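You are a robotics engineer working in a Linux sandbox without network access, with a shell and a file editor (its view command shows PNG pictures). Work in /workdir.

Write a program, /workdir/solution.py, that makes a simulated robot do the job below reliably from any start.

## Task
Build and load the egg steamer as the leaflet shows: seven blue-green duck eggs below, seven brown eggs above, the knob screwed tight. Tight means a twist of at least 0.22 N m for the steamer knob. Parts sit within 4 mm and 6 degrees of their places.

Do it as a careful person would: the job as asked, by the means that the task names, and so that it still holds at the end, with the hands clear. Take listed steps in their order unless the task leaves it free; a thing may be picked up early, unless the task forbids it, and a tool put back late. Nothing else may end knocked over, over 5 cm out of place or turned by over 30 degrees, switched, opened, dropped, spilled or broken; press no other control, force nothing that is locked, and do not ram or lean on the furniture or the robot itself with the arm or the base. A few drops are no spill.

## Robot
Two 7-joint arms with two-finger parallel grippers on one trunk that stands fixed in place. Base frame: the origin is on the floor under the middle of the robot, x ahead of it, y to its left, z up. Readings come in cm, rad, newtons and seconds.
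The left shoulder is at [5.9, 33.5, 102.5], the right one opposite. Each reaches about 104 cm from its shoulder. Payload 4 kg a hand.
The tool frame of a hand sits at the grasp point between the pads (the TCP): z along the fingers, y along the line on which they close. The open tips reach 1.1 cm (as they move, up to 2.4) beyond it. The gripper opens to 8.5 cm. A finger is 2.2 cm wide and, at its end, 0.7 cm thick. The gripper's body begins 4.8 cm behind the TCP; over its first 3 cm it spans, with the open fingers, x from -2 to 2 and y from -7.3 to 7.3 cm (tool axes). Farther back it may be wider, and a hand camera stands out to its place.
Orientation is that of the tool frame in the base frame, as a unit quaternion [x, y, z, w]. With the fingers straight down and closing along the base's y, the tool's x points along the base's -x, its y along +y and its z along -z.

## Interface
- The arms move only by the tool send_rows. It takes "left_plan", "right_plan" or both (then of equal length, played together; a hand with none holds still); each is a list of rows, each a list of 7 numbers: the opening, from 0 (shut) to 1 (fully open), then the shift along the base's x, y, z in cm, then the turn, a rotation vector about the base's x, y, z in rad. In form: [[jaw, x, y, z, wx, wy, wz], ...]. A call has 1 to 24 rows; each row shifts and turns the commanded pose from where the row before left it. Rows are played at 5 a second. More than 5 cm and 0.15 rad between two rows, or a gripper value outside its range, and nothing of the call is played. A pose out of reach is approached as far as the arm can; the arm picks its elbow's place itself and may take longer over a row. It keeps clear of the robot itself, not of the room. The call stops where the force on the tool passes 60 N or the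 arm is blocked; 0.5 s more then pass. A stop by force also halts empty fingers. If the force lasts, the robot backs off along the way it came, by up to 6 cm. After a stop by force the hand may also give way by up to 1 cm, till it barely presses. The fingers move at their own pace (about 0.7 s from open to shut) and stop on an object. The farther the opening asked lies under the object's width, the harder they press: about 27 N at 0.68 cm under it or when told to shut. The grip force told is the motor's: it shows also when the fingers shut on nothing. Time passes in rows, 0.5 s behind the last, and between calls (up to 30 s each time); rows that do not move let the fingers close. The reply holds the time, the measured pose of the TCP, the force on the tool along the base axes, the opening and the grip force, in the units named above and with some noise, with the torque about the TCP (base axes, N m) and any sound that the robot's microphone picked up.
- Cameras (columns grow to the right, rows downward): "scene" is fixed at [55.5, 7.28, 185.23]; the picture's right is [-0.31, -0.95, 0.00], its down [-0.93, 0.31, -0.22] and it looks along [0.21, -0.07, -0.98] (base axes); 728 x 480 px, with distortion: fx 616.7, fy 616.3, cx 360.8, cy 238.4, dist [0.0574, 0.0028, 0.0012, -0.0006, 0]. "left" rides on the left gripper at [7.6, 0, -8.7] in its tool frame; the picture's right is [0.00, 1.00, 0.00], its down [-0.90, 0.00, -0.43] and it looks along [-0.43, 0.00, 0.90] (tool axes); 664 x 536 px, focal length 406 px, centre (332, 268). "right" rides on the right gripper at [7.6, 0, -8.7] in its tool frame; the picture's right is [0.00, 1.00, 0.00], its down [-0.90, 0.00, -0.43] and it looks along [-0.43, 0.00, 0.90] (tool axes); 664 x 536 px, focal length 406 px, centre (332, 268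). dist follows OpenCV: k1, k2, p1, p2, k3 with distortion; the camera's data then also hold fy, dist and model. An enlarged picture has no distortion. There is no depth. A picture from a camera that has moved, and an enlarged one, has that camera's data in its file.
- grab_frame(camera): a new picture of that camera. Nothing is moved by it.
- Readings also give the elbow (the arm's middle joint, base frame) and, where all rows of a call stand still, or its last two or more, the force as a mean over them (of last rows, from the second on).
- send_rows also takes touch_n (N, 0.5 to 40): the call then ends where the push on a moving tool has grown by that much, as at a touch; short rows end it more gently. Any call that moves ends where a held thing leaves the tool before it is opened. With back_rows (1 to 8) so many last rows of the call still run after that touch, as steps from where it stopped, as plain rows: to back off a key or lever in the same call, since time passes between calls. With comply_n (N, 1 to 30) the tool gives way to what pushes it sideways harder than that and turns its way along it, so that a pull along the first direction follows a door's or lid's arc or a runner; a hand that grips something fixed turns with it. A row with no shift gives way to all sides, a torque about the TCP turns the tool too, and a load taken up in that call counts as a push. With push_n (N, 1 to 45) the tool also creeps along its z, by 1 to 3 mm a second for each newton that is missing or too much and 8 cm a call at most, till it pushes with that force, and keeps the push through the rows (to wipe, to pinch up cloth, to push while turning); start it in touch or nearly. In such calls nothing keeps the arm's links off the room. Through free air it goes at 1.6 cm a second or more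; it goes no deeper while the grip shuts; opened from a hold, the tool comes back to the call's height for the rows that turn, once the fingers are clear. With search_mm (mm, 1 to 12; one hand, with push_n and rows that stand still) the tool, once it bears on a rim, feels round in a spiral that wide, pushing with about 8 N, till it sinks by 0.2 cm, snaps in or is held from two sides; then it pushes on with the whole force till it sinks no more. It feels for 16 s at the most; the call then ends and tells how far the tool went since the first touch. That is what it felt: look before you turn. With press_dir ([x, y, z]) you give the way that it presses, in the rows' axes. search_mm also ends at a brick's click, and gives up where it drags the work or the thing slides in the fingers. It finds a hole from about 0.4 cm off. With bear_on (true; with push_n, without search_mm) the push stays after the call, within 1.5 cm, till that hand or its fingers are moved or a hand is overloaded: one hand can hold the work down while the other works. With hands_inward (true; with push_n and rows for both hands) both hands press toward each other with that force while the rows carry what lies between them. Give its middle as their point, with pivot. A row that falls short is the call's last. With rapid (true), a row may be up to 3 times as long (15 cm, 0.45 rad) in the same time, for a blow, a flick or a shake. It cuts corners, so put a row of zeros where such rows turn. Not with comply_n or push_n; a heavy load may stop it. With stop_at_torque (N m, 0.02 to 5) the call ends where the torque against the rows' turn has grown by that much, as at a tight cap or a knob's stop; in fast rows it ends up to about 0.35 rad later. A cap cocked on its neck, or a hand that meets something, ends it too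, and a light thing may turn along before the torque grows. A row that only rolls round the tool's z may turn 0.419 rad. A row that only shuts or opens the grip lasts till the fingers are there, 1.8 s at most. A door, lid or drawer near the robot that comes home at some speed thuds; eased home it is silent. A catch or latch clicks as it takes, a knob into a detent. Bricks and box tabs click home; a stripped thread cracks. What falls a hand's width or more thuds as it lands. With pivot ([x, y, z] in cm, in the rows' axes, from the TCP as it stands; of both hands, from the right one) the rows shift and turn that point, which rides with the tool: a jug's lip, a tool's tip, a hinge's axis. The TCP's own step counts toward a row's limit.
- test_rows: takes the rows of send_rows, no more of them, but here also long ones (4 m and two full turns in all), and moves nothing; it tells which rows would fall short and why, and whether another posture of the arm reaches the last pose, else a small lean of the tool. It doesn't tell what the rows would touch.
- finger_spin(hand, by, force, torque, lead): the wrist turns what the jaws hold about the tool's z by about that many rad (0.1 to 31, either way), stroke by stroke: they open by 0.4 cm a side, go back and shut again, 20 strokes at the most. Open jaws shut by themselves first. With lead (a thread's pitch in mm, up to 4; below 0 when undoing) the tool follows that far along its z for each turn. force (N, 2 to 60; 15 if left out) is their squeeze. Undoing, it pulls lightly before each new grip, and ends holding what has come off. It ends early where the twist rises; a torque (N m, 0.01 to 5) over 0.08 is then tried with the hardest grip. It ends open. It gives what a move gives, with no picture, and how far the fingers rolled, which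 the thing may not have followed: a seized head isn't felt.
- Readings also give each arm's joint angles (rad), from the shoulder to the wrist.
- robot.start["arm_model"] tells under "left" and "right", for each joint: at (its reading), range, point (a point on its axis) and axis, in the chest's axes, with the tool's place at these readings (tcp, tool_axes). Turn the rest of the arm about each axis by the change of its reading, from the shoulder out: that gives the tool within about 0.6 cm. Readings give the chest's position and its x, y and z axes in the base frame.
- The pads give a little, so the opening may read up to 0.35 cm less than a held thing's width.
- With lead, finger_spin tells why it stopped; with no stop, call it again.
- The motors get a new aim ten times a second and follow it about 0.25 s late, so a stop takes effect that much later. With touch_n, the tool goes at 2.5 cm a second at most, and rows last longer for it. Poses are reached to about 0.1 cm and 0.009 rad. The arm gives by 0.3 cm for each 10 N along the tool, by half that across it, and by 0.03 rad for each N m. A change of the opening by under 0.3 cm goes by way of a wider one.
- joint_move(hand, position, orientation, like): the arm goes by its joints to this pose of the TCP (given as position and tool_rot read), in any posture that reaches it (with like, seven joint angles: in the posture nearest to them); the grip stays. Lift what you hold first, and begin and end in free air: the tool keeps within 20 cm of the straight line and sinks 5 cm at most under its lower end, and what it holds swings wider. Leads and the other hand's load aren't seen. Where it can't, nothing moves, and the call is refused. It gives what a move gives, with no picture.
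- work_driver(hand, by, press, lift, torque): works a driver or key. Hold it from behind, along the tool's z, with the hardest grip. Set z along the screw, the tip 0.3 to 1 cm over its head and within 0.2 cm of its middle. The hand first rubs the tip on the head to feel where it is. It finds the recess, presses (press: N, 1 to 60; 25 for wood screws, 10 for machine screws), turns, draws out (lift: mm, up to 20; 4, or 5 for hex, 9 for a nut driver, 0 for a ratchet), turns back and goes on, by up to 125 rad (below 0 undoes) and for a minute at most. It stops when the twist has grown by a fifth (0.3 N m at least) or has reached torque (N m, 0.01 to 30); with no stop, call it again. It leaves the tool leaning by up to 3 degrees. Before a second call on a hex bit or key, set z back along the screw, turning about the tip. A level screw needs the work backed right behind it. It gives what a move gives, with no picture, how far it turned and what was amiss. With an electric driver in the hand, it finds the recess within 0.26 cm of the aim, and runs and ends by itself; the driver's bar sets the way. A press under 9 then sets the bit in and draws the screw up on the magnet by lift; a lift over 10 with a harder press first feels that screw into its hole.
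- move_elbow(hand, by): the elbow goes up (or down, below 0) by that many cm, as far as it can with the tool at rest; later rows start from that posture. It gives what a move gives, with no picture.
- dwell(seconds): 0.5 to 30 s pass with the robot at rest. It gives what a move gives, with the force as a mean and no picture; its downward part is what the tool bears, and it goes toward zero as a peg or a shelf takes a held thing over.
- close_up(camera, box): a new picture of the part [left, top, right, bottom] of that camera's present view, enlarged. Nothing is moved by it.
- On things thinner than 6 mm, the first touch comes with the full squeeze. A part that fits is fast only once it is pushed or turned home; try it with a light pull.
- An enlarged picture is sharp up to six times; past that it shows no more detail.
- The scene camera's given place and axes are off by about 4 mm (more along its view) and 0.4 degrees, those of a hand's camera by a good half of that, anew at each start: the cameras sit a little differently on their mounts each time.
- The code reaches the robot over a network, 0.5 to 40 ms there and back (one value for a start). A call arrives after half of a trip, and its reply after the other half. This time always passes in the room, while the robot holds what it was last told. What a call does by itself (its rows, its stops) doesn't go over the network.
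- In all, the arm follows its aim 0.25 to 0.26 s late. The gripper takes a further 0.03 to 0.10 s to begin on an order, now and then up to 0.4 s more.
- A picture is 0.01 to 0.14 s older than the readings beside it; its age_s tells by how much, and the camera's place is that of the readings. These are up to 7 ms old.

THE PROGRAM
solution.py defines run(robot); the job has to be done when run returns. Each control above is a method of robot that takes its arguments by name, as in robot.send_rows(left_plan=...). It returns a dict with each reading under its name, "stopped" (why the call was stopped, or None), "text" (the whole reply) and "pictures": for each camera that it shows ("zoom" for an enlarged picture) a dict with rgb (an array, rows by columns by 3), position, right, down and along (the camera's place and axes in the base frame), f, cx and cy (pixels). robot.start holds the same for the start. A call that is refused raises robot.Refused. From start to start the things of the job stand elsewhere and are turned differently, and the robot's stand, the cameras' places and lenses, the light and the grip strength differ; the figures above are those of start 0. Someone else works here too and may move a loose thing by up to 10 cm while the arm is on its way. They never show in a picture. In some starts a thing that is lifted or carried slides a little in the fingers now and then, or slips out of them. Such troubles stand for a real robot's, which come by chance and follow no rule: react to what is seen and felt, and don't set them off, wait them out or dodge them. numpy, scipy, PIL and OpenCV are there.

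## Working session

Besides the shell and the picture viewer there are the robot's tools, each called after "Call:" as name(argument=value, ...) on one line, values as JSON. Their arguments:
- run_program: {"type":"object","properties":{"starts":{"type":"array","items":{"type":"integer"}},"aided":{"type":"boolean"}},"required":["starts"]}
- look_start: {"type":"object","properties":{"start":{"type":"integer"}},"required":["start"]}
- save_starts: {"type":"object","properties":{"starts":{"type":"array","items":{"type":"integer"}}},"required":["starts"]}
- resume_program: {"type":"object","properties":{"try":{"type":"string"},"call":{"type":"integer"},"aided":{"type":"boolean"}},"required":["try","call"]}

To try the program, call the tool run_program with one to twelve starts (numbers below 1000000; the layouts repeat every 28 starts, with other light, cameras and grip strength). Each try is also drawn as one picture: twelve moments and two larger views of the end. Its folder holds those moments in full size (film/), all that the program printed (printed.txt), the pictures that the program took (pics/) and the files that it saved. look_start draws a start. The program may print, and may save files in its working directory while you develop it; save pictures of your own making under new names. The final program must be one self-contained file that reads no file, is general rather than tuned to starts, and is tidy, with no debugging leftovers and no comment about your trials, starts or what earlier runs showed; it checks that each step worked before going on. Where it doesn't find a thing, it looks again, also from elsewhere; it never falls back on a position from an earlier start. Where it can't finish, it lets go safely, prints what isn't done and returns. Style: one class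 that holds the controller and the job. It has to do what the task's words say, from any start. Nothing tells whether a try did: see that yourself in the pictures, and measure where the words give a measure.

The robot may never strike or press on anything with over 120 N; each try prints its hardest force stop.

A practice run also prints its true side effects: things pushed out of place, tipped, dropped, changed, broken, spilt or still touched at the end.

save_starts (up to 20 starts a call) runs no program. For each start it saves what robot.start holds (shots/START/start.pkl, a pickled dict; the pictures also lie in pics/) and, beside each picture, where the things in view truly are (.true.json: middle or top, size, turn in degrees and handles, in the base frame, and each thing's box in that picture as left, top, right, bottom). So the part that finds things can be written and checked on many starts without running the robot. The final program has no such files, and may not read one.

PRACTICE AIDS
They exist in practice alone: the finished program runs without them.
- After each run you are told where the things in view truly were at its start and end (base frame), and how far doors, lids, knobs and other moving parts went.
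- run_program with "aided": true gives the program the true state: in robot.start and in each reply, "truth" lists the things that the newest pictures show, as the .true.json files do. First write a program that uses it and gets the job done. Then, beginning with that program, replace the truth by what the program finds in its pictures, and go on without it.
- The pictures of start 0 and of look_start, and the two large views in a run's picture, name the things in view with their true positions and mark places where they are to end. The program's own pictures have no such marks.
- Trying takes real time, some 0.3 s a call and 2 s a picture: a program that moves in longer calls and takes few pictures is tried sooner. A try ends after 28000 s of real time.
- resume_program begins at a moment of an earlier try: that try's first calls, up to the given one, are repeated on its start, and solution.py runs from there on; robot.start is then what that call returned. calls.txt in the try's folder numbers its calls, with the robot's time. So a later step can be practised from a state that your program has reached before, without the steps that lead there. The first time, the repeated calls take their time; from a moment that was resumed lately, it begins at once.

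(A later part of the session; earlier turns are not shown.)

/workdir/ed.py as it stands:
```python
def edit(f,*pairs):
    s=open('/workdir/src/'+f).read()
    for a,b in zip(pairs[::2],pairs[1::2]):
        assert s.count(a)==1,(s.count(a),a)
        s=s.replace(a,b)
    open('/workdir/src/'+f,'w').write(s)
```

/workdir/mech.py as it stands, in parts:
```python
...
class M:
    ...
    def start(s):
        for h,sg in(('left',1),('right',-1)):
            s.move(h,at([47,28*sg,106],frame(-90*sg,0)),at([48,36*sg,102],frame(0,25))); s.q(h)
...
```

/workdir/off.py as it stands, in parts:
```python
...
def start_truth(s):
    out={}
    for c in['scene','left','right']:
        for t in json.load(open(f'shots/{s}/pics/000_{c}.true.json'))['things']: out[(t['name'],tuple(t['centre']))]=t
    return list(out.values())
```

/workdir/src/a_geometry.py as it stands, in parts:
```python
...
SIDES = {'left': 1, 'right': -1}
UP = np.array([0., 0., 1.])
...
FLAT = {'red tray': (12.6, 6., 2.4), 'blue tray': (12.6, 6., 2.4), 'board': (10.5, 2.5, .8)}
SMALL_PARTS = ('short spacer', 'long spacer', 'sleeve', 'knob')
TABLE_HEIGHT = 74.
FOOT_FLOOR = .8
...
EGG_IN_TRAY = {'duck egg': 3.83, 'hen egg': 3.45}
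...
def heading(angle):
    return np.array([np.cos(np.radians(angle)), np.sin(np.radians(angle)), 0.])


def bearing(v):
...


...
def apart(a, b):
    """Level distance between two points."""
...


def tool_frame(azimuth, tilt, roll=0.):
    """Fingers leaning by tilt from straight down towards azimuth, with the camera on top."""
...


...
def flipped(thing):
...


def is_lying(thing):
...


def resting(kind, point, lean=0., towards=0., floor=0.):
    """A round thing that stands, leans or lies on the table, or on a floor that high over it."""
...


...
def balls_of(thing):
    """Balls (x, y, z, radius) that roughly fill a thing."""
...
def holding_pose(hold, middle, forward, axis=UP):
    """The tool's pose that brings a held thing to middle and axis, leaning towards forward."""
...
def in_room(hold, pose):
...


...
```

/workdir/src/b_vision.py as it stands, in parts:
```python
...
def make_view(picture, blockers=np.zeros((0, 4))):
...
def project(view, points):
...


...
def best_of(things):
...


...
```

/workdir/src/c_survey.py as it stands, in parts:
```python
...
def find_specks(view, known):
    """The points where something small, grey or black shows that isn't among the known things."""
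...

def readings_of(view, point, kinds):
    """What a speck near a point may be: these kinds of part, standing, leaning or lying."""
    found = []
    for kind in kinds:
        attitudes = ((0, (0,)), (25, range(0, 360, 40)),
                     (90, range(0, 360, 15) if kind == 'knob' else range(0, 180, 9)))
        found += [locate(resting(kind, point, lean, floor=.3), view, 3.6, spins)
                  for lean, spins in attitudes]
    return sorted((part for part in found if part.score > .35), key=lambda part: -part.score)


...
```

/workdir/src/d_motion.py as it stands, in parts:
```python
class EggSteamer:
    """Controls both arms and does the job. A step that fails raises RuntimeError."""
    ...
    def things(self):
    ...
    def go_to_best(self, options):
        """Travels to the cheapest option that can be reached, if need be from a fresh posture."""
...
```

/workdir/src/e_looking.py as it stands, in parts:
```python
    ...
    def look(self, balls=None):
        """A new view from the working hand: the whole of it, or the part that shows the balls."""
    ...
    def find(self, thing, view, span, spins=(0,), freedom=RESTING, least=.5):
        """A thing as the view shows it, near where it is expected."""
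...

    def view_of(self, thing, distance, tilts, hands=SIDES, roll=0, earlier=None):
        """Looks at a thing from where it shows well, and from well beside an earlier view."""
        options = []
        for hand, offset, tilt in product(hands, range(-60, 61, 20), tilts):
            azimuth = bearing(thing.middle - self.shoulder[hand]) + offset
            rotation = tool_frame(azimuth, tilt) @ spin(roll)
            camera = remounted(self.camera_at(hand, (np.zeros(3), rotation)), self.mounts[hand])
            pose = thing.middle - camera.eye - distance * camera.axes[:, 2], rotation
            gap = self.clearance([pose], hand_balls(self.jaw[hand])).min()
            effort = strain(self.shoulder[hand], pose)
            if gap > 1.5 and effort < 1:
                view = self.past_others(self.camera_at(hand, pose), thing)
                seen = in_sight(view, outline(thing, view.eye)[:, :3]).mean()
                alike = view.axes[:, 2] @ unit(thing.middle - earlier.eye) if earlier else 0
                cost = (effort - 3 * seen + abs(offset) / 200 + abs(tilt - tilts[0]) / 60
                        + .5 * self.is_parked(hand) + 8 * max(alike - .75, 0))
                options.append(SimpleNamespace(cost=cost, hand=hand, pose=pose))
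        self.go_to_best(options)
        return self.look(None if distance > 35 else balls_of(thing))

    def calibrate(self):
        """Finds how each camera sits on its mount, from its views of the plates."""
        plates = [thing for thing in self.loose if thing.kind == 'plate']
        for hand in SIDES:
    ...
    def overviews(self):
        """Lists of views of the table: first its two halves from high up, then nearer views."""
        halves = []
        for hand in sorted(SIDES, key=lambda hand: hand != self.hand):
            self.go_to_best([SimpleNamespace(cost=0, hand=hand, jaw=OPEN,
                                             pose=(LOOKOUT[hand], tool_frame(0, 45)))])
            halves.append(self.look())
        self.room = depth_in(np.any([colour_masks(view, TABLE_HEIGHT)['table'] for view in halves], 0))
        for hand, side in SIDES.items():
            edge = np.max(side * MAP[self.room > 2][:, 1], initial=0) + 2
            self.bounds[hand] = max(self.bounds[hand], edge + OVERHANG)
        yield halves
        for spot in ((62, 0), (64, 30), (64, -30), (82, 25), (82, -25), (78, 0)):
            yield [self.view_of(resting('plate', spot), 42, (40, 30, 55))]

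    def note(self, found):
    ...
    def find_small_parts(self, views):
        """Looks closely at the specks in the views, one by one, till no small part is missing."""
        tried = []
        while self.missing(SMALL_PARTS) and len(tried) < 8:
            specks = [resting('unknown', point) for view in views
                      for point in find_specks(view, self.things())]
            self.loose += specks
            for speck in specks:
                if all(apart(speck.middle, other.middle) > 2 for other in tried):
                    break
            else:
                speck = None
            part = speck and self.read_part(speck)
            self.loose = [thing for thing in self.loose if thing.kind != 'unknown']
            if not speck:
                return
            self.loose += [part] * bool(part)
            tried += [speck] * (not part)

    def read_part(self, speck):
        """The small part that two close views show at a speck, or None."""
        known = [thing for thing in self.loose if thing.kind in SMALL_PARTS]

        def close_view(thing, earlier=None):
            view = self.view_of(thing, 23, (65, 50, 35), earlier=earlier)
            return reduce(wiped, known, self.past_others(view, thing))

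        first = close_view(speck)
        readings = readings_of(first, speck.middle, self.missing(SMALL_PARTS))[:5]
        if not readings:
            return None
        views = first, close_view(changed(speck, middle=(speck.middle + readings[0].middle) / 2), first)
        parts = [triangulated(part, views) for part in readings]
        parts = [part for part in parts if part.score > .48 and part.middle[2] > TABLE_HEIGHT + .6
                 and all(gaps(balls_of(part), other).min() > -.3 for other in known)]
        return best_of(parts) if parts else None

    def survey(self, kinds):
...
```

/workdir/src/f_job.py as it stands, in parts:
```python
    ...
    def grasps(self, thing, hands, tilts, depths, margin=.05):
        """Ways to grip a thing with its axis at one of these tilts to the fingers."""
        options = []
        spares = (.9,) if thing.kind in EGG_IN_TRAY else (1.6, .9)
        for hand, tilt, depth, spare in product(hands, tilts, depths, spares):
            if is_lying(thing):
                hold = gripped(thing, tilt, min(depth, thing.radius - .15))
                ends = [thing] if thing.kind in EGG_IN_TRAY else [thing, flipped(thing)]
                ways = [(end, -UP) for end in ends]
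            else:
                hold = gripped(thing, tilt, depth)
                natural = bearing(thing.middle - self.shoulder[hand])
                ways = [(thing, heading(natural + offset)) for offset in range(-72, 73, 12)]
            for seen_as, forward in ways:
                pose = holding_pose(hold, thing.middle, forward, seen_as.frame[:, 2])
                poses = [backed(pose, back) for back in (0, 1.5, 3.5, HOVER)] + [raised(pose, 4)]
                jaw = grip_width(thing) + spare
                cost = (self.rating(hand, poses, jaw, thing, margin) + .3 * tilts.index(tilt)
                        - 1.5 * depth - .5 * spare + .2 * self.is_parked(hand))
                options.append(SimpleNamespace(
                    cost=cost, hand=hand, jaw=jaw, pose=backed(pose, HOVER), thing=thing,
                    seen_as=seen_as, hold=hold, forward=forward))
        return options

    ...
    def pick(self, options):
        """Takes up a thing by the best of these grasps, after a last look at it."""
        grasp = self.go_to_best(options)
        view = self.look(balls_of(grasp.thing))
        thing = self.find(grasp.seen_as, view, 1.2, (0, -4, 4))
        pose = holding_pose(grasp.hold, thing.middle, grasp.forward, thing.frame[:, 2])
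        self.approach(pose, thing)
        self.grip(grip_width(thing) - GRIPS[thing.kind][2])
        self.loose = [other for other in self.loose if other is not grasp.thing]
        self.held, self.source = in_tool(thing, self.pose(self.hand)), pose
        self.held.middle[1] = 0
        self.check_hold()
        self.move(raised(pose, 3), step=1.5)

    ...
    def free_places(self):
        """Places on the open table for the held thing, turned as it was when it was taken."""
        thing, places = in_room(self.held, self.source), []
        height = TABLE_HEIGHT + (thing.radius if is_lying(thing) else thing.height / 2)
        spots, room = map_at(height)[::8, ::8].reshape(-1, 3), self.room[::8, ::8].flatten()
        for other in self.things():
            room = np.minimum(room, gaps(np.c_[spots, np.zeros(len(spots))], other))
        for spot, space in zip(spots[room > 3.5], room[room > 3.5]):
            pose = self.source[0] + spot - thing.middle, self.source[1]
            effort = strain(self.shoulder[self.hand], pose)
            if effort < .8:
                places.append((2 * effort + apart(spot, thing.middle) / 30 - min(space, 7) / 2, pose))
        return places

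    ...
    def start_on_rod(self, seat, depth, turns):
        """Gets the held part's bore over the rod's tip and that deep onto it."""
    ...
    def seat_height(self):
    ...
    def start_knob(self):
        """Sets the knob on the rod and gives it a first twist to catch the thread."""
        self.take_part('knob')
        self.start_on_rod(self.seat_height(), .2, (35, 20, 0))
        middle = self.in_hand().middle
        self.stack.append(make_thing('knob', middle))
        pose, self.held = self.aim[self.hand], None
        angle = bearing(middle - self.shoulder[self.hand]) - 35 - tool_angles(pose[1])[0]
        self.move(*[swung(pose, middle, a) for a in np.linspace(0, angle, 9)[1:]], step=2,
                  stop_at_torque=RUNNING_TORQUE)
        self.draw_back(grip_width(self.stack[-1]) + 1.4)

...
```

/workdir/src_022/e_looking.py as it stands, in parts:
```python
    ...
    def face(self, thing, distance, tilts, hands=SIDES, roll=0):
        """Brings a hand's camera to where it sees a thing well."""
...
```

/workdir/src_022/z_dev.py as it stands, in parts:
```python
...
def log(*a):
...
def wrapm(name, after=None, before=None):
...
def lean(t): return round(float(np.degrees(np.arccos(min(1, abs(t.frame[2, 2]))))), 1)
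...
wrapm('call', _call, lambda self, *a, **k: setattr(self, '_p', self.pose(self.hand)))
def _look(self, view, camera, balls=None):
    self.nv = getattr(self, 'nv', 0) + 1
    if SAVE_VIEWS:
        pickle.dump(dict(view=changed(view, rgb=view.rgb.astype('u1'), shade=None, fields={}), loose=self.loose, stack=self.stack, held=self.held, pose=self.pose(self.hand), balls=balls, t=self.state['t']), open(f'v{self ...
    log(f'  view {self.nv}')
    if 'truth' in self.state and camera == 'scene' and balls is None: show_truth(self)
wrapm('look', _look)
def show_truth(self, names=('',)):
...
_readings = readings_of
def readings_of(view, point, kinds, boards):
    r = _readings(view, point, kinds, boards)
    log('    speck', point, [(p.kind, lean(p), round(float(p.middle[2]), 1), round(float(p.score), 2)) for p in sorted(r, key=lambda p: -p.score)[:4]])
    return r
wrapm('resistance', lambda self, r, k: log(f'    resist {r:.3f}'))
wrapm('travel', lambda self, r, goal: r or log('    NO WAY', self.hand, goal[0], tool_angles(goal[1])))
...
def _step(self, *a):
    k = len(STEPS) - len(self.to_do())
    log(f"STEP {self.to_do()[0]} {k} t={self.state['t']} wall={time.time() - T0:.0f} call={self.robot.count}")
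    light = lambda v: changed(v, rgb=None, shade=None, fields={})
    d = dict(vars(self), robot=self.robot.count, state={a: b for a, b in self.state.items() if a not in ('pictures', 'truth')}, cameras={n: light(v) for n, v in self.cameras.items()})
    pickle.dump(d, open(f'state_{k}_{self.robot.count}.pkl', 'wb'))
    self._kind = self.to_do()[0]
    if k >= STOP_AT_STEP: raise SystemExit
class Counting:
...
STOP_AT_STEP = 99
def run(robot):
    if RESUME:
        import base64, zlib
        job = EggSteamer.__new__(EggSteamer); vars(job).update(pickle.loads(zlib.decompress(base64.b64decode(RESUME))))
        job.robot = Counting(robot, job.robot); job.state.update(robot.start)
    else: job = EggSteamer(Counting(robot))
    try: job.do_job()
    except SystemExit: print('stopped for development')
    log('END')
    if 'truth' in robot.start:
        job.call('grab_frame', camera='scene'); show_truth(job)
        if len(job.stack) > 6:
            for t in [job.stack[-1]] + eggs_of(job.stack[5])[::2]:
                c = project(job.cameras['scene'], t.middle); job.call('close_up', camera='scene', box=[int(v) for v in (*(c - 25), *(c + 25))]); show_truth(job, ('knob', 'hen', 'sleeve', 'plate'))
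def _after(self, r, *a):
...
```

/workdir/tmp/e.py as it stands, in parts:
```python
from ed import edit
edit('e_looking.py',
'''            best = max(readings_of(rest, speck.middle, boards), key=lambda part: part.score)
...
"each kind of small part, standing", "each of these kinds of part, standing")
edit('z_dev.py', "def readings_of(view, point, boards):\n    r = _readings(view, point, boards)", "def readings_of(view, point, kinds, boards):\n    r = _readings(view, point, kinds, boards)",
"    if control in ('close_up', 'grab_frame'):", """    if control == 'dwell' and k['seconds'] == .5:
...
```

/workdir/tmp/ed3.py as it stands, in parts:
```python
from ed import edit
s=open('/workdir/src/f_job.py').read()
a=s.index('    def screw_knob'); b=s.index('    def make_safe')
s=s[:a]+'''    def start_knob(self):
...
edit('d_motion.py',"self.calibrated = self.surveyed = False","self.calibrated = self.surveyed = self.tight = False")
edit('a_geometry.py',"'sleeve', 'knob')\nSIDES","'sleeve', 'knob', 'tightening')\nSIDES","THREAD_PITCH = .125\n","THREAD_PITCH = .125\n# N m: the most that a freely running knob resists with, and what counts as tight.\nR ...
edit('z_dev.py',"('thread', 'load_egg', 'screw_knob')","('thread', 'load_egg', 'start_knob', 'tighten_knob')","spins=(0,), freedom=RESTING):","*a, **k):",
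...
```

```bash
cd /workdir && cat > tmp/e1.py <<'EOF'
from ed import edit
edit('e_looking.py',
'''    def view_of(self, thing, distance, tilts, hands=SIDES, roll=0, earlier=None):
        """Looks at a thing from where it shows well, and from well beside an earlier view."""
''','''    def face(self, thing, distance, tilts, hands=SIDES, roll=0, earlier=None):
        """Brings a camera to where it sees a thing well, and well beside an earlier view."""
''',
'''        self.go_to_best(options)
        return self.look(None if distance > 35 else balls_of(thing))
''','''        self.go_to_best(options)

    def view_of(self, thing, *placing, **more):
        self.face(thing, *placing, **more)
        return self.look(balls_of(thing))
''',
'''            yield [self.view_of(resting('plate', spot), 42, (40, 30, 55))]
''','''            self.face(resting('plate', spot), 42, (40, 30, 55))
            yield [self.look()]
''',
'tool_frame(0, 45)','tool_frame(0, 40)',
'''            specks = [resting('unknown', point) for view in views
                      for point in find_specks(view, self.things())]
            self.loose += specks
            for speck in specks:
                if all(apart(speck.middle, other.middle) > 2 for other in tried):
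                    break
            else:
                speck = None
            part = speck and self.read_part(speck)
            self.loose = [thing for thing in self.loose if thing.kind != 'unknown']
            if not speck:
                return
            self.loose += [part] * bool(part)
            tried += [speck] * (not part)
''','''            specks = [resting('unknown', point) for view in views
                      for point in find_specks(view, self.things())]
            fresh = [speck for speck in specks
                     if all(apart(speck.middle, other.middle) > 2 for other in tried)]
            if not fresh:
                return
            known, self.loose, parts = self.loose, self.loose + specks, []
            with suppress(RuntimeError):
                parts = self.read_part(fresh[0])
            self.loose = known + parts
            tried += [] if parts else fresh[:1]
''',
'''        """The small part that two close views show at a speck, or None."""''',
'''        """The small part that two close views show at a speck, as a list of one or none."""''',
'''        if not readings:
            return None
''','''        if not readings:
            return []
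''',
'''        return best_of(parts) if parts else None
''','''        return parts and [best_of(parts)]
''')
edit('f_job.py',
'''                ends = [thing] if thing.kind in EGG_IN_TRAY else [thing, flipped(thing)]
''','''                ends = [thing, flipped(thing)] if thing.kind in TUBES else [thing]
''',
'''        thing = self.find(grasp.seen_as, view, 1.2, (0, -4, 4))
''','''        thing = self.find(grasp.seen_as, view, 1.2, (0, -4, 4), least=.4 if is_lying(grasp.thing) else .5)
''',
'''        """Places on the open table for the held thing, turned as it was when it was taken."""
        thing, places = in_room(self.held, self.source), []
        height = TABLE_HEIGHT + (thing.radius if is_lying(thing) else thing.height / 2)
''','''        """Places on the open table for the held thing: upright, or lying with its top to the robot."""
        thing, places = in_room(self.held, self.source), []
        height = TABLE_HEIGHT + (thing.radius if is_lying(thing) else thing.height / 2)
''',
'''            pose = self.source[0] + spot - thing.middle, self.source[1]
''','''            away = heading(bearing(spot - self.shoulder[self.hand]))
            pose = holding_pose(self.held, spot, *((-UP, -away) if is_lying(thing) else (away, UP)))
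''',
"self.start_on_rod(self.seat_height(), .2,","self.start_on_rod(self.seat_height(), .38,")
edit('a_geometry.py',
"SMALL_PARTS = ('short spacer', 'long spacer', 'sleeve', 'knob')\n",
"TUBES = ('short spacer', 'long spacer', 'sleeve')\nSMALL_PARTS = (*TUBES, 'knob')\n")
edit('z_dev.py',
'def _look(self, view, camera, balls=None):','def _look(self, view, balls=None):',
"""    if 'truth' in self.state and camera == 'scene' and balls is None: show_truth(self)
""","",
'''def readings_of(view, point, kinds, boards):
    r = _readings(view, point, kinds, boards)''','''def readings_of(view, point, kinds):
    r = _readings(view, point, kinds)''',
"wrapm('resistance',",'''_tri = triangulated
def triangulated(part, views):
    r = _tri(part, views); log(f'      tri {part.kind} {lean(part)} {part.score:.2f} -> {r.middle} lean {lean(r)} score {r.score:.2f}'); return r
wrapm('read_part', lambda self, r, s: log('    read', s.middle, [(p.kind, p.middle, lean(p), round(float(p.score), 2)) for p in r]))
wrapm('resistance',''',
"project(job.cameras['scene'], t.middle)","project(make_view(robot.start['pictures']['scene']), t.middle)",
"""    if k >= STOP_AT_STEP: raise SystemExit""","""    if k >= STOP_AT_STEP: raise SystemExit""",
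"    else: job = EggSteamer(Counting(robot))\n","    else: job = EggSteamer(Counting(robot))\n    show_truth(job)\n")
EOF
./py tmp/e1.py; cat ed.py; cat off.py | head -30; grep -h "resist" runs/02[2-9]*/log.txt 2>/dev/null | head -5; ls runs | tail -20
```

```text
def edit(f,*pairs):
    s=open('/workdir/src/'+f).read()
    for a,b in zip(pairs[::2],pairs[1::2]):
        assert s.count(a)==1,(s.count(a),a)
        s=s.replace(a,b)
    open('/workdir/src/'+f,'w').write(s)
import numpy as np, cv2, pickle, json
def start_pic(s):
    p=dict(pickle.load(open(f'shots/{s}/start.pkl','rb'))['pictures']['scene'])
    K=np.array([[p['f'],0,p['cx']-.5],[0,p.get('fy',p['f']),p['cy']-.5],[0,0,1]]); K2=K.copy(); K2[1,1]=p['f']
    p['rgb']=cv2.undistort(p['rgb'],K,np.array(p.get('dist',[0]*5),float),None,K2); return p
def start_truth(s):
    out={}
    for c in['scene','left','right']:
        for t in json.load(open(f'shots/{s}/pics/000_{c}.true.json'))['things']: out[(t['name'],tuple(t['centre']))]=t
    return list(out.values())
    resist 0.100
    resist 0.020
    resist 0.069
    resist 0.129
    resist 0.168
018_start61
018_start62
018_start63
018_start67
019_start56
020_start62
021_start56
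021_start58
021_start63
021_start67
022_start60
022_start64
022_start65
022_start66
022_start67
022_start68
022_start69
022_start85
022_start86
022_start95
```

```bash
cd /workdir && for d in runs/022_*; do echo $d $(grep -h "resist" $d/log.txt | awk '{printf "%s ",$2}'); grep -i "knob" $d/printed.txt | head -3; done; ls runs/022_start60 | grep -v "^v\|^state"; cat > tmp/t_ext.py <<'EOF'
from lib import *
import collections
R=collections.defaultdict(list)
for d in sorted(glob.glob('shots/*')):
    s=int(d.split('/')[1])
    for t in start_truth(s): R[t['name'].rstrip('0123456789 _')].append(t['centre'])
for k,v in R.items(): v=np.array(v); print(k,len(v),v.min(0),v.max(0))
EOF
./py tmp/t_ext.py
```

```text
runs/022_start60 0.100 0.020 0.069 0.129 0.168 0.196 0.192 0.199 0.292 0.225 0.259 0.190 0.164 0.143 0.146 0.118
runs/022_start64
Setback: the knob is not where it was expected.
Setback: the knob is not where it was expected.
Setback: the knob is not where it was expected.
runs/022_start65 0.107 0.184 0.200 0.085 0.178 0.154 0.161 0.188 0.203 0.244 0.184 0.175 0.331
Setback: the knob is not where it was expected.
runs/022_start66
Setback: not found: long spacer, knob.
Setback: not found: long spacer, knob.
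Setback: not found: long spacer, knob.
runs/022_start67 0.131 0.238 0.247 0.223 0.283 0.346
runs/022_start68
Not done: short spacer, plate, duck egg, duck egg, duck egg, duck egg, duck egg, duck egg, duck egg, long spacer, plate, hen egg, hen egg, hen egg, hen egg, hen egg, hen egg, hen egg, sleeve, knob, tightening
runs/022_start69 0.152 0.206 0.119 0.093 0.312 0.006 0.258 0.040 0.094 0.472
runs/022_start85 0.096 0.196 0.200 0.177 0.193 0.141 0.150 0.226 0.088 0.050 0.099 0.201 0.159 0.387
runs/022_start86 0.119 0.133 0.198 0.162 0.193 0.114 0.150 0.116 0.073 0.074 0.009 0.107 0.201 0.271 0.240
runs/022_start95 0.111 0.118 0.137 0.197 0.212 0.201 0.228 0.161 0.143 0.140 0.169 0.114 0.137 0.180 0.214 0.245 0.118 0.129 0.215 0.174 0.272 0.275 0.260 0.240 0.282 0.199 0.209 0.217 0.134 0.141 0.248 0.246
calls.txt
film
film.png
log.txt
pics
printed.txt
solution.py
steamer foot 54 [74.1 -5.8 83.1] [85.1  8.9 83.1]
short spacer 54 [ 54.3 -11.   74.9] [71.8 29.  75.9]
duck egg 378 [55.6  7.2 77.8] [68.7 45.9 77.9]
egg plate 54 [79.1 21.7 75. ] [87.5 41.5 75. ]
long spacer 54 [ 51.3 -12.9  74.9] [70.  33.1 77.5]
hen egg 270 [ 55.8 -49.3  77.4] [70.6 -7.9 77.5]
```

```bash
cd /workdir && for s in 69 60; do grep -v "^    S \|^    T \|close_up" runs/022_start$s/log.txt | awk '/^STEP tight/{on=1} on' | grep -B14 -A200 -m1 resist | sed "s/send_ //; s/ q\[[^]]*\]//; s/ e\[[^]]*\]//; s/  */ /g; s/[{}']//g" | cut -c1-170 | head -52; echo; done; cat runs/022_start69/printed.txt
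```

```text
 t=1058.0 l n=1 [77.84 1.7 93.28] [-79. 50. 0.] F[-0.5, 0.6, -0.9] T[0.0, -0.01, 0.03] w4.48 g0.0 
 t=1062.0 l n=17 [77.2 0.62 93.33] [31. 50. -0.] F[0.4, 0.3, -0.9] T[0.02, 0.02, 0.01] w4.48 g0.2 
 t=1063.0 l n=1 [77.25 0.48 93.3 ] [31. 50. -0.] F[1.1, -1.6, 0.1] T[-0.02, 0.02, -0.04] w3.57 g16.4 
 t=1067.0 l n=17 [77.79 1.79 93.26] [-79. 50. 0.] F[3.6, 1.2, 0.0] T[0.04, -0.14, 0.09] w3.57 g15.7 stop_at_torque: 0.13 
 t=1068.4 l n=1 [77.79 1.79 93.26] [-79. 50. 0.] F[-0.5, -0.1, -0.4] T[0.01, -0.02, -0.04] w4.43 g0.1 
 t=1072.5 l n=17 [77.19 0.72 93.26] [31. 50. -0.] F[0.2, 0.2, -0.4] T[0.05, 0.02, 0.02] w4.43 g0.1 
 t=1073.6 l n=1 [77.25 0.5 93.28] [31. 50. -1.] F[2.9, -2.3, 0.1] T[-0.1, -0.16, -0.07] w3.52 g14.1 
 t=1075.5 l n=17 [77.21 1.01 93.24] [-6. 50. 0.] F[0.5, -0.2, 0.5] T[0.09, -0.02, -0.07] w3.46 g14.0 stop_at_torque: 0.13 [stopped in row 7 (left hand): the torque grew b
 t=1076.4 l n=1 [77.21 1.01 93.23] [-6. 50. 0.] F[-0.6, -0.2, -0.6] T[-0.02, 0.0, -0.01] w4.47 g0.0 
 t=1077.4 l n=2 [77.43 1. 93.27] [-4. 50. -1.] F[0.1, -0.7, 0.7] T[0.0, -0.01, 0.01] w4.47 g0.1 
 t=1078.8 l n=1 [77.41 0.98 93.26] [-4. 50. -1.] F[-0.3, -0.5, 0.3] T[0.32, 0.1, 0.09] w3.48 g37.3 
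 t=1079.8 l n=2 [77.41 1. 93.26] [-6. 50. -1.] F[-0.1, -1.5, 2.1] T[0.0, -0.04, 0.44] w3.48 g37.1 
 t=1080.9 dwell l n=0 [77.41 1.01 93.26] [-6. 50. -1.] F[0.9, -1.9, 1.7] T[0.27, 0.09, 0.17] w3.48 g37.3 seconds: 0.6 
 t=1082.0 dwell l n=0 [77.41 1.01 93.26] [-6. 50. -1.] F[1.1, -0.9, 1.9] T[0.21, 0.11, 0.12] w3.48 g36.7 seconds: 0.6 
 resist 0.152
 t=1083.0 l n=2 [77.42 1.03 93.26] [-9. 50. -1.] F[0.7, -1.0, 0.8] T[0.0, 0.02, 0.54] w3.48 g36.7 
 t=1084.1 dwell l n=0 [77.42 1.04 93.26] [-9. 50. -1.] F[1.6, -1.7, -0.7] T[-0.02, -0.06, 0.06] w3.48 g37.0 seconds: 0.6 
 t=1085.3 dwell l n=0 [77.42 1.04 93.26] [-9. 50. -1.] F[-1.0, -1.1, 0.9] T[0.26, 0.03, 0.34] w3.48 g37.1 seconds: 0.6 
 resist 0.206
 t=1086.2 l n=2 [77.4 1.06 93.29] [-12. 50. -1.] F[2.0, -2.4, 0.1] T[0.16, 0.04, 0.4] w3.48 g37.1 
 t=1087.3 dwell l n=0 [77.39 1.07 93.29] [-12. 50. -1.] F[3.1, -2.7, -0.3] T[0.26, 0.12, 0.19] w3.48 g36.0 seconds: 0.6 
 t=1088.5 dwell l n=0 [77.39 1.07 93.29] [-12. 50. -1.] F[2.9, -3.9, 0.0] T[0.24, 0.07, 0.02] w3.48 g36.8 seconds: 0.6 
 resist 0.119
 t=1089.4 l n=2 [77.4 1.1 93.29] [-15. 50. -1.] F[2.2, -3.4, 1.3] T[0.07, 0.12, 0.51] w3.48 g36.5 
 t=1090.5 dwell l n=0 [77.4 1.1 93.29] [-15. 50. -1.] F[3.7, -2.9, 0.3] T[-0.13, -0.02, 0.08] w3.48 g36.8 seconds: 0.6 
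 t=1091.7 dwell l n=0 [77.4 1.1 93.29] [-15. 50. -1.] F[3.6, -1.6, -0.3] T[-0.14, 0.06, 0.09] w3.48 g37.1 seconds: 0.6 
 resist 0.093
 t=1092.6 l n=2 [77.42 1.13 93.29] [-18. 50. -0.] F[2.6, -1.7, 0.6] T[-0.35, 0.0, 0.59] w3.48 g37.3 
 t=1093.7 dwell l n=0 [77.42 1.14 93.29] [-18. 50. -0.] F[2.1, -2.0, 0.8] T[-0.08, -0.12, 0.5] w3.48 g36.8 seconds: 0.6 
 t=1094.9 dwell l n=0 [77.42 1.14 93.29] [-18. 50. -0.] F[0.3, -3.8, 0.5] T[0.16, -0.06, 0.1] w3.48 g36.9 seconds: 0.6 
 resist 0.312
 t=1095.8 l n=2 [77.42 1.16 93.29] [-21. 50. -0.] F[2.3, -2.6, 0.1] T[0.1, 0.02, 0.73] w3.48 g36.7 
 t=1096.9 dwell l n=0 [77.42 1.17 93.29] [-21. 50. -0.] F[1.8, -3.3, -0.3] T[0.09, -0.07, 0.14] w3.48 g36.8 seconds: 0.6 
 t=1098.1 dwell l n=0 [77.42 1.18 93.29] [-21. 50. -0.] F[2.1, -2.6, 0.3] T[-0.02, 0.21, -0.15] w3.48 g36.5 seconds: 0.6 
 resist 0.006
 t=1099.0 l n=2 [77.44 1.17 93.3 ] [-23. 50. -0.] F[-0.9, -3.3, 0.5] T[0.15, 0.01, 0.69] w3.48 g36.9 
 t=1100.2 dwell l n=0 [77.44 1.18 93.3 ] [-24. 50. -0.] F[-1.3, -2.3, -0.2] T[0.24, -0.21, 0.47] w3.43 g36.9 seconds: 0.6 
 t=1101.3 dwell l n=0 [77.44 1.18 93.3 ] [-24. 50. -0.] F[-1.9, -2.6, 0.7] T[0.11, -0.05, 0.02] w3.43 g36.5 seconds: 0.6 
 resist 0.258
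 t=1102.2 l n=2 [77.46 1.2 93.3 ] [-26. 50. -0.] F[0.0, -3.5, 0.2] T[0.07, -0.1, 0.87] w3.43 g37.0 
 t=1103.3 dwell l n=0 [77.47 1.2 93.3 ] [-27. 50. -1.] F[0.4, -1.8, 0.0] T[-0.1, 0.26, 0.27] w3.43 g36.6 seconds: 0.6 
 t=1104.5 dwell l n=0 [77.47 1.21 93.3 ] [-27. 50. -0.] F[-2.8, -1.7, 0.7] T[-0.06, 0.22, -0.21] w3.43 g36.7 seconds: 0.6 
 resist 0.040
 t=1105.4 l n=2 [77.49 1.23 93.3 ] [-29. 50. -1.] F[1.2, -3.8, -0.1] T[-0.04, 0.14, 0.8] w3.43 g36.7 
 t=1106.5 dwell l n=0 [77.49 1.23 93.3 ] [-30. 50. -0.] F[-1.2, -3.6, 1.9] T[0.02, 0.22, 0.01] w3.43 g36.7 seconds: 0.6 
 t=1107.7 dwell l n=0 [77.49 1.24 93.3 ] [-30. 50. -1.] F[1.9, -1.3, -0.4] T[-0.29, 0.28, 0.16] w3.43 g36.4 seconds: 0.6 
 resist 0.094
 t=1108.6 l n=2 [77.5 1.26 93.3 ] [-32. 50. -1.] F[1.4, -4.2, 0.2] T[-0.02, 0.07, 0.8] w3.43 g36.4 
 t=1109.8 dwell l n=0 [77.5 1.26 93.3 ] [-33. 50. -0.] F[2.3, -3.5, 0.8] T[-0.1, 0.11, 0.5] w3.43 g36.8 seconds: 0.6 
 t=1110.9 dwell l n=0 [77.5 1.27 93.3 ] [-33. 50. -1.] F[1.8, -3.0, -0.2] T[-0.09, -0.16, 0.43] w3.51 g37.1 seconds: 0.6 
 resist 0.472
 t=1111.8 l n=1 [77.47 1.34 93.28] [-34. 50. -0.] F[0.1, -0.3, -0.5] T[0.0, 0.02, 0.0] w4.97 g0.0 

 t=1114.3 r n=1 [75.56 9.1 93.25] [-19. 50. 1.] F[0.1, 0.1, 0.7] T[0.02, 0.0, 0.03] w4.41 g0.0 
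 t=1118.0 r n=15 [76.34 7.76 93.21] [81. 50. -0.] F[-0.2, 0.5, -0.5] T[0.0, 0.03, 0.0] w4.41 g0.0 
 t=1118.9 r n=1 [76.21 7.76 93.22] [81. 50. 0.] F[-2.3, -2.3, 1.0] T[0.02, 0.02, -0.01] w3.53 g12.2 
 t=1122.6 r n=15 [75.54 9.13 93.14] [-19. 50. 1.] F[-5.1, 4.1, 0.1] T[-0.02, 0.14, -0.02] w3.53 g12.0 stop_at_torque: 0.13 
 t=1123.9 r n=1 [75.54 9.14 93.16] [-19. 50. 1.] F[0.3, -0.1, -0.4] T[-0.05, -0.03, -0.01] w4.45 g0.1 
 t=1127.6 r n=15 [76.33 7.7 93.23] [81. 50. 0.] F[0.1, -0.7, -0.1] T[0.0, 0.0, -0.03] w4.45 g0.1 
 t=1128.7 r n=1 [76.18 7.73 93.24] [81. 50. 0.] F[-2.7, -1.4, -0.1] T[-0.01, -0.02, 0.0] w3.5 g10.0 
 t=1131.8 r n=15 [75.62 8.78 93.13] [ 4. 50. 1.] F[1.6, 1.6, -0.1] T[0.07, 0.05, 0.05] w3.5 g10.4 stop_at_torque: 0.13 [stopped in row 11 (right hand): the torque grew by
 t=1133.1 r n=1 [75.54 8.81 93.13] [ 4. 50. 1.] F[0.4, -0.2, 0.1] T[0.01, 0.04, 0.0] w4.4 g0.1 
 t=1135.5 r n=9 [75.79 8.32 93.3 ] [51. 50. 0.] F[-1.2, 0.1, -0.7] T[0.0, -0.02, 0.0] w4.4 g0.1 
 t=1136.9 r n=1 [75.85 8.23 93.23] [51. 50. 0.] F[2.2, -0.4, 0.6] T[-0.09, -0.04, 0.02] w3.58 g22.5 
 t=1137.8 r n=2 [75.86 8.29 93.24] [48. 50. -0.] F[2.9, 0.5, -0.1] T[0.0, -0.01, 0.09] w3.52 g22.2 
 t=1138.9 dwell r n=0 [75.86 8.29 93.24] [48. 50. -0.] F[3.3, 0.8, -1.1] T[0.01, -0.05, 0.09] w3.52 g21.9 seconds: 0.6 
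 t=1140.0 dwell r n=0 [75.86 8.29 93.24] [48. 50. 0.] F[3.4, 0.0, -0.3] T[0.05, 0.06, 0.08] w3.52 g21.8 seconds: 0.6 
 resist 0.100
 t=1140.9 r n=2 [75.84 8.32 93.23] [45. 50. 0.] F[4.7, 1.1, 0.0] T[0.11, 0.02, 0.08] w3.52 g20.7 
 t=1142.0 dwell r n=0 [75.84 8.32 93.23] [45. 50. -0.] F[3.3, 0.9, 0.5] T[0.06, -0.03, 0.01] w3.52 g21.3 seconds: 0.6 
 t=1143.2 dwell r n=0 [75.83 8.32 93.23] [45. 50. -0.] F[2.6, 1.1, -0.5] T[0.09, -0.03, 0.01] w3.52 g21.3 seconds: 0.6 
 resist 0.020
 t=1144.1 r n=2 [75.83 8.32 93.23] [43. 50. -0.] F[2.9, -0.3, -0.1] T[0.05, 0.04, 0.18] w3.47 g21.6 
 t=1145.2 dwell r n=0 [75.82 8.32 93.23] [42. 50. -0.] F[3.0, -0.4, -0.5] T[0.05, 0.08, 0.07] w3.47 g21.4 seconds: 0.6 
 t=1146.3 dwell r n=0 [75.82 8.32 93.23] [42. 50. -0.] F[5.0, -0.1, -0.4] T[0.2, 0.05, 0.03] w3.47 g21.3 seconds: 0.6 
 resist 0.069
 t=1147.2 r n=2 [75.8 8.35 93.23] [39. 50. -0.] F[3.4, 0.5, 0.5] T[-0.04, 0.04, 0.22] w3.47 g20.9 
 t=1148.3 dwell r n=0 [75.79 8.35 93.23] [39. 50. -0.] F[3.1, -0.4, 0.7] T[-0.05, 0.02, 0.08] w3.47 g20.8 seconds: 0.6 
 t=1149.4 dwell r n=0 [75.79 8.35 93.23] [39. 50. -0.] F[3.5, 0.4, 1.0] T[0.02, 0.04, 0.15] w3.47 g21.2 seconds: 0.6 
 resist 0.129
 t=1150.3 r n=2 [75.74 8.38 93.21] [37. 50. 0.] F[3.5, -0.8, 0.9] T[0.01, -0.01, 0.31] w3.47 g20.6 
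 t=1151.4 dwell r n=0 [75.73 8.38 93.21] [36. 50. 0.] F[3.1, 0.3, -0.4] T[0.07, 0.05, 0.21] w3.47 g21.2 seconds: 0.6 
 t=1152.5 dwell r n=0 [75.73 8.38 93.21] [36. 50. -0.] F[2.6, -1.1, 0.2] T[0.12, -0.04, 0.1] w3.47 g21.4 seconds: 0.6 
 resist 0.168
 t=1153.5 r n=2 [75.71 8.41 93.21] [34. 50. 0.] F[2.8, -1.9, 0.1] T[-0.05, -0.1, 0.39] w3.47 g20.8 
 t=1154.6 dwell r n=0 [75.71 8.41 93.21] [33. 50. 0.] F[2.2, 0.3, 0.7] T[0.02, -0.04, 0.21] w3.47 g21.2 seconds: 0.6 
 t=1155.7 dwell r n=0 [75.71 8.41 93.21] [33. 50. 0.] F[4.8, 0.4, -0.1] T[0.0, 0.06, 0.16] w3.47 g21.2 seconds: 0.6 
 resist 0.196
 t=1156.6 r n=2 [75.69 8.45 93.23] [31. 50. -0.] F[3.9, -0.3, 0.1] T[0.0, 0.03, 0.4] w3.44 g21.6 
 t=1157.7 dwell r n=0 [75.69 8.45 93.23] [30. 50. -0.] F[2.5, -1.8, -0.2] T[0.15, 0.03, 0.21] w3.44 g21.2 seconds: 0.6 
 t=1158.8 dwell r n=0 [75.69 8.45 93.23] [30. 50. 0.] F[3.7, -0.7, -0.9] T[-0.01, 0.0, 0.14] w3.44 g21.2 seconds: 0.6 
 resist 0.192
 t=1159.7 r n=2 [75.68 8.48 93.23] [28. 50. 0.] F[1.4, -1.2, -0.3] T[-0.03, -0.01, 0.38] w3.44 g21.2 
 t=1160.8 dwell r n=0 [75.68 8.49 93.23] [28. 50. 0.] F[1.4, -0.6, -0.7] T[0.11, -0.02, 0.27] w3.44 g21.1 seconds: 0.6 
 t=1161.9 dwell r n=0 [75.67 8.49 93.23] [27. 50. 0.] F[0.7, -1.5, -0.3] T[0.03, 0.08, 0.11] w3.44 g20.9 seconds: 0.6 
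 resist 0.199
 t=1162.8 r n=2 [75.7 8.53 93.21] [25. 50. 0.] F[0.8, -1.0, -0.2] T[-0.05, 0.04, 0.51] w3.48 g21.3 
 t=1164.0 dwell r n=0 [75.7 8.53 93.21] [24. 50. 0.] F[2.4, -0.6, -0.1] T[0.0, -0.11, 0.34] w3.48 g21.5 seconds: 0.6 
 t=1165.0 dwell r n=0 [75.7 8.53 93.21] [24. 50. 0.] F[1.1, -0.4, 0.0] T[0.01, -0.13, 0.23] w3.48 g21.2 seconds: 0.6 
 resist 0.292
 t=1166.7 r n=2 [75.7 8.6 93.22] [21. 50. 0.] F[0.6, -1.1, -0.2] T[0.0, 0.0, 0.21] w3.48 g21.8 
 t=1167.8 dwell r n=0 [75.69 8.6 93.22] [21. 50. 0.] F[1.7, 0.1, -0.2] T[0.01, 0.07, 0.23] w3.48 g22.5 seconds: 0.6 
 t=1169.0 dwell r n=0 [75.69 8.6 93.22] [21. 50. 0.] F[1.2, -0.9, -0.6] T[0.05, 0.03, 0.21] w3.48 g22.1 seconds: 0.6 
 resist 0.225
 t=1169.9 r n=2 [75.67 8.62 93.23] [19. 50. 0.] F[1.3, -1.2, -0.5] T[-0.06, 0.01, 0.29] w3.51 g22.6 

The steamer is built.
```

```bash
cd /workdir && cat > tmp/x_survey.py <<'EOF'
def _stop_after_survey(self, r, kinds):
    if len(kinds) > 1:
        raise SystemExit
wrapm('survey', _stop_after_survey)
EOF
./mk tmp/x_survey.py
```

```text
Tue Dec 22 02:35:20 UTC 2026
```

Call:
run_program(starts=[64,66,68], aided=true)

```text
start 64: the program ran to its end; ended at 237 s after 101 calls; force stops 0; side effects: none; picture: runs/025_start64/film.png
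truly, at the start (base frame, cm): steamer foot middle [80.9, -5.8, 83.1], turned -85.0 degrees; short spacer middle [59.0, -6.6, 75.9], turned 32.0 degrees; duck egg middle [58.1, 25.8, 77.8], turned 9.0 degrees; duck egg middle [58.1, 19.6, 77.8], turned -9.0 degrees; duck egg middle [58.1, 13.4, 77.8], turned 9.0 degrees; duck egg middle [58.1, 7.2, 77.8], turned 24.0 degrees; duck egg middle [63.7, 22.7, 77.9], turned 6.0 degrees; duck egg middle [63.7, 16.5, 77.8], turned 180.0 degrees; duck egg middle [63.7, 10.3, 77.9], turned -6.0 degrees; egg plate middle [79.6, 21.7, 75.0], turned 7.0 degrees; long spacer middle [64.1, 33.1, 76.7], turned -16.0 degrees; hen egg middle [58.0, -30.7, 77.4], turned 92.0 degrees; hen egg middle [58.2, -36.9, 77.5], turned -41.0 degrees; hen egg middle [58.4, -43.1, 77.5], turned 45.0 degrees; hen egg middle [58.7, -49.3, 77.4], turned -144.0 degrees; hen egg middle [63.7, -33.6, 77.5], turned 22.0 degrees
truly, at the end (base frame, cm): steamer foot middle [80.9, -5.8, 83.1], turned -85.0 degrees; short spacer middle [59.0, -6.6, 75.9], turned 32.0 degrees; duck egg middle [58.1, 25.8, 77.8], turned 9.0 degrees; duck egg middle [58.1, 19.6, 77.8], turned -9.0 degrees; duck egg middle [58.1, 13.4, 77.8], turned 9.0 degrees; duck egg middle [58.1, 7.2, 77.8], turned 24.0 degrees; duck egg middle [63.7, 22.7, 77.9], turned 6.0 degrees; duck egg middle [63.7, 16.5, 77.8], turned 180.0 degrees; duck egg middle [63.7, 10.3, 77.9], turned -6.0 degrees; egg plate middle [79.6, 21.7, 75.0], turned 7.0 degrees; long spacer middle [64.1, 33.1, 76.7], turned -16.0 degrees; hen egg middle [58.0, -30.7, 77.4], turned 92.0 degrees; hen egg middle [58.2, -36.9, 77.5], turned -41.0 degrees; hen egg middle [58.4, -43.1, 77.5], turned 45.0 degrees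; hen egg middle [63.7, -33.6, 77.5], turned 22.0 degrees; hen egg middle [63.9, -39.8, 77.4], turned -178.0 degrees
stopped for development

start 66: the program ran to its end; ended at 927 s after 371 calls; force stops 0; side effects: none; picture: runs/025_start66/film.png
truly, at the start (base frame, cm): steamer foot middle [79.8, -5.6, 83.1], turned -94.0 degrees; short spacer middle [65.4, 4.0, 75.1], turned 50.0 degrees; duck egg middle [55.6, 34.8, 77.8], turned 10.0 degrees; duck egg middle [55.8, 28.6, 77.8], turned -8.0 degrees; duck egg middle [55.9, 22.4, 77.8], turned 10.0 degrees; duck egg middle [56.0, 16.2, 77.8], turned 25.0 degrees; duck egg middle [61.3, 31.8, 77.9], turned 8.0 degrees; duck egg middle [61.4, 25.6, 77.8], turned -179.0 degrees; duck egg middle [61.5, 19.4, 77.9], turned -5.0 degrees; egg plate middle [79.5, 28.8, 75.0], turned -79.0 degrees; long spacer middle [54.5, 9.9, 76.7], turned -17.0 degrees; hen egg middle [62.5, -23.7, 77.4], turned 82.0 degrees; hen egg middle [61.7, -29.8, 77.5], turned -51.0 degrees; hen egg middle [60.9, -36.0, 77.5], turned 35.0 degrees; hen egg middle [60.0, -42.1, 77.4], turned -154.0 degrees; hen egg middle [67.7, -27.5, 77.5], turned 12.0 degrees
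truly, at the end (base frame, cm): steamer foot middle [79.8, -5.6, 83.1], turned -94.0 degrees; short spacer middle [65.4, 4.0, 75.1], turned 50.0 degrees; duck egg middle [55.6, 34.8, 77.8], turned 10.0 degrees; duck egg middle [55.8, 28.6, 77.8], turned -8.0 degrees; duck egg middle [55.9, 22.4, 77.8], turned 10.0 degrees; duck egg middle [56.0, 16.2, 77.8], turned 25.0 degrees; duck egg middle [61.3, 31.8, 77.9], turned 8.0 degrees; duck egg middle [61.4, 25.6, 77.8], turned -179.0 degrees; duck egg middle [61.5, 19.4, 77.9], turned -5.0 degrees; egg plate middle [79.5, 28.8, 75.0], turned -79.0 degrees; long spacer middle [54.5, 9.9, 76.7], turned -17.0 degrees; hen egg middle [62.5, -23.7, 77.4], turned 82.0 degrees; hen egg middle [61.7, -29.8, 77.5], turned -51.0 degrees; hen egg middle [60.9, -36.0, 77.5], turned 35.0 degrees; hen egg middle [60.0, -42.1, 77.4], turned -154.0 degrees; hen egg middle [67.7, -27.5, 77.5], turned 12.0 degrees
Setback: not found: duck egg.
Setback: not found: duck egg.
Setback: not found: duck egg.
stopped for development

start 68: the program ran to its end; ended at 223 s after 98 calls; force stops 0; side effects: none; picture: runs/025_start68/film.png
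truly, at the start (base frame, cm): steamer foot middle [74.1, 7.3, 83.1], turned -89.0 degrees; short spacer middle [54.5, -8.8, 75.1], turned 33.0 degrees; duck egg middle [58.1, 40.8, 77.8], turned 9.0 degrees; duck egg middle [58.1, 34.6, 77.8], turned -9.0 degrees; duck egg middle [58.1, 28.4, 77.8], turned 9.0 degrees; duck egg middle [58.1, 22.2, 77.8], turned 24.0 degrees; duck egg middle [63.7, 37.7, 77.9], turned 6.0 degrees; duck egg middle [63.7, 31.5, 77.8], turned 180.0 degrees; duck egg middle [63.7, 25.3, 77.9], turned -6.0 degrees; egg plate middle [79.5, 29.5, 75.0], turned -90.0 degrees; long spacer middle [51.3, 11.5, 76.7], turned 110.0 degrees; hen egg middle [59.0, -16.1, 77.4], turned 92.0 degrees; hen egg middle [59.2, -22.3, 77.5], turned -41.0 degrees; hen egg middle [59.4, -28.5, 77.5], turned 45.0 degrees; hen egg middle [59.6, -34.7, 77.4], turned -144.0 degrees; hen egg middle [64.7, -19.0, 77.5], turned 22.0 degrees
truly, at the end (base frame, cm): steamer foot middle [74.1, 7.3, 83.1], turned -89.0 degrees; short spacer middle [54.5, -8.8, 75.1], turned 33.0 degrees; duck egg middle [58.1, 40.8, 77.8], turned 9.0 degrees; duck egg middle [58.1, 34.6, 77.8], turned -9.0 degrees; duck egg middle [58.1, 28.4, 77.8], turned 9.0 degrees; duck egg middle [58.1, 22.2, 77.8], turned 24.0 degrees; duck egg middle [63.7, 37.7, 77.9], turned 6.0 degrees; duck egg middle [63.7, 31.5, 77.8], turned 180.0 degrees; duck egg middle [63.7, 25.3, 77.9], turned -6.0 degrees; egg plate middle [79.5, 29.5, 75.0], turned -90.0 degrees; long spacer middle [51.3, 11.5, 76.7], turned 110.0 degrees; hen egg middle [59.0, -16.1, 77.4], turned 92.0 degrees; hen egg middle [59.2, -22.3, 77.5], turned -41.0 degrees; hen egg middle [59.4, -28.5, 77.5], turned 45.0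 degrees; hen egg middle [59.6, -34.7, 77.4], turned -144.0 degrees; hen egg middle [64.7, -19.0, 77.5], turned 22.0 degrees
stopped for development
```

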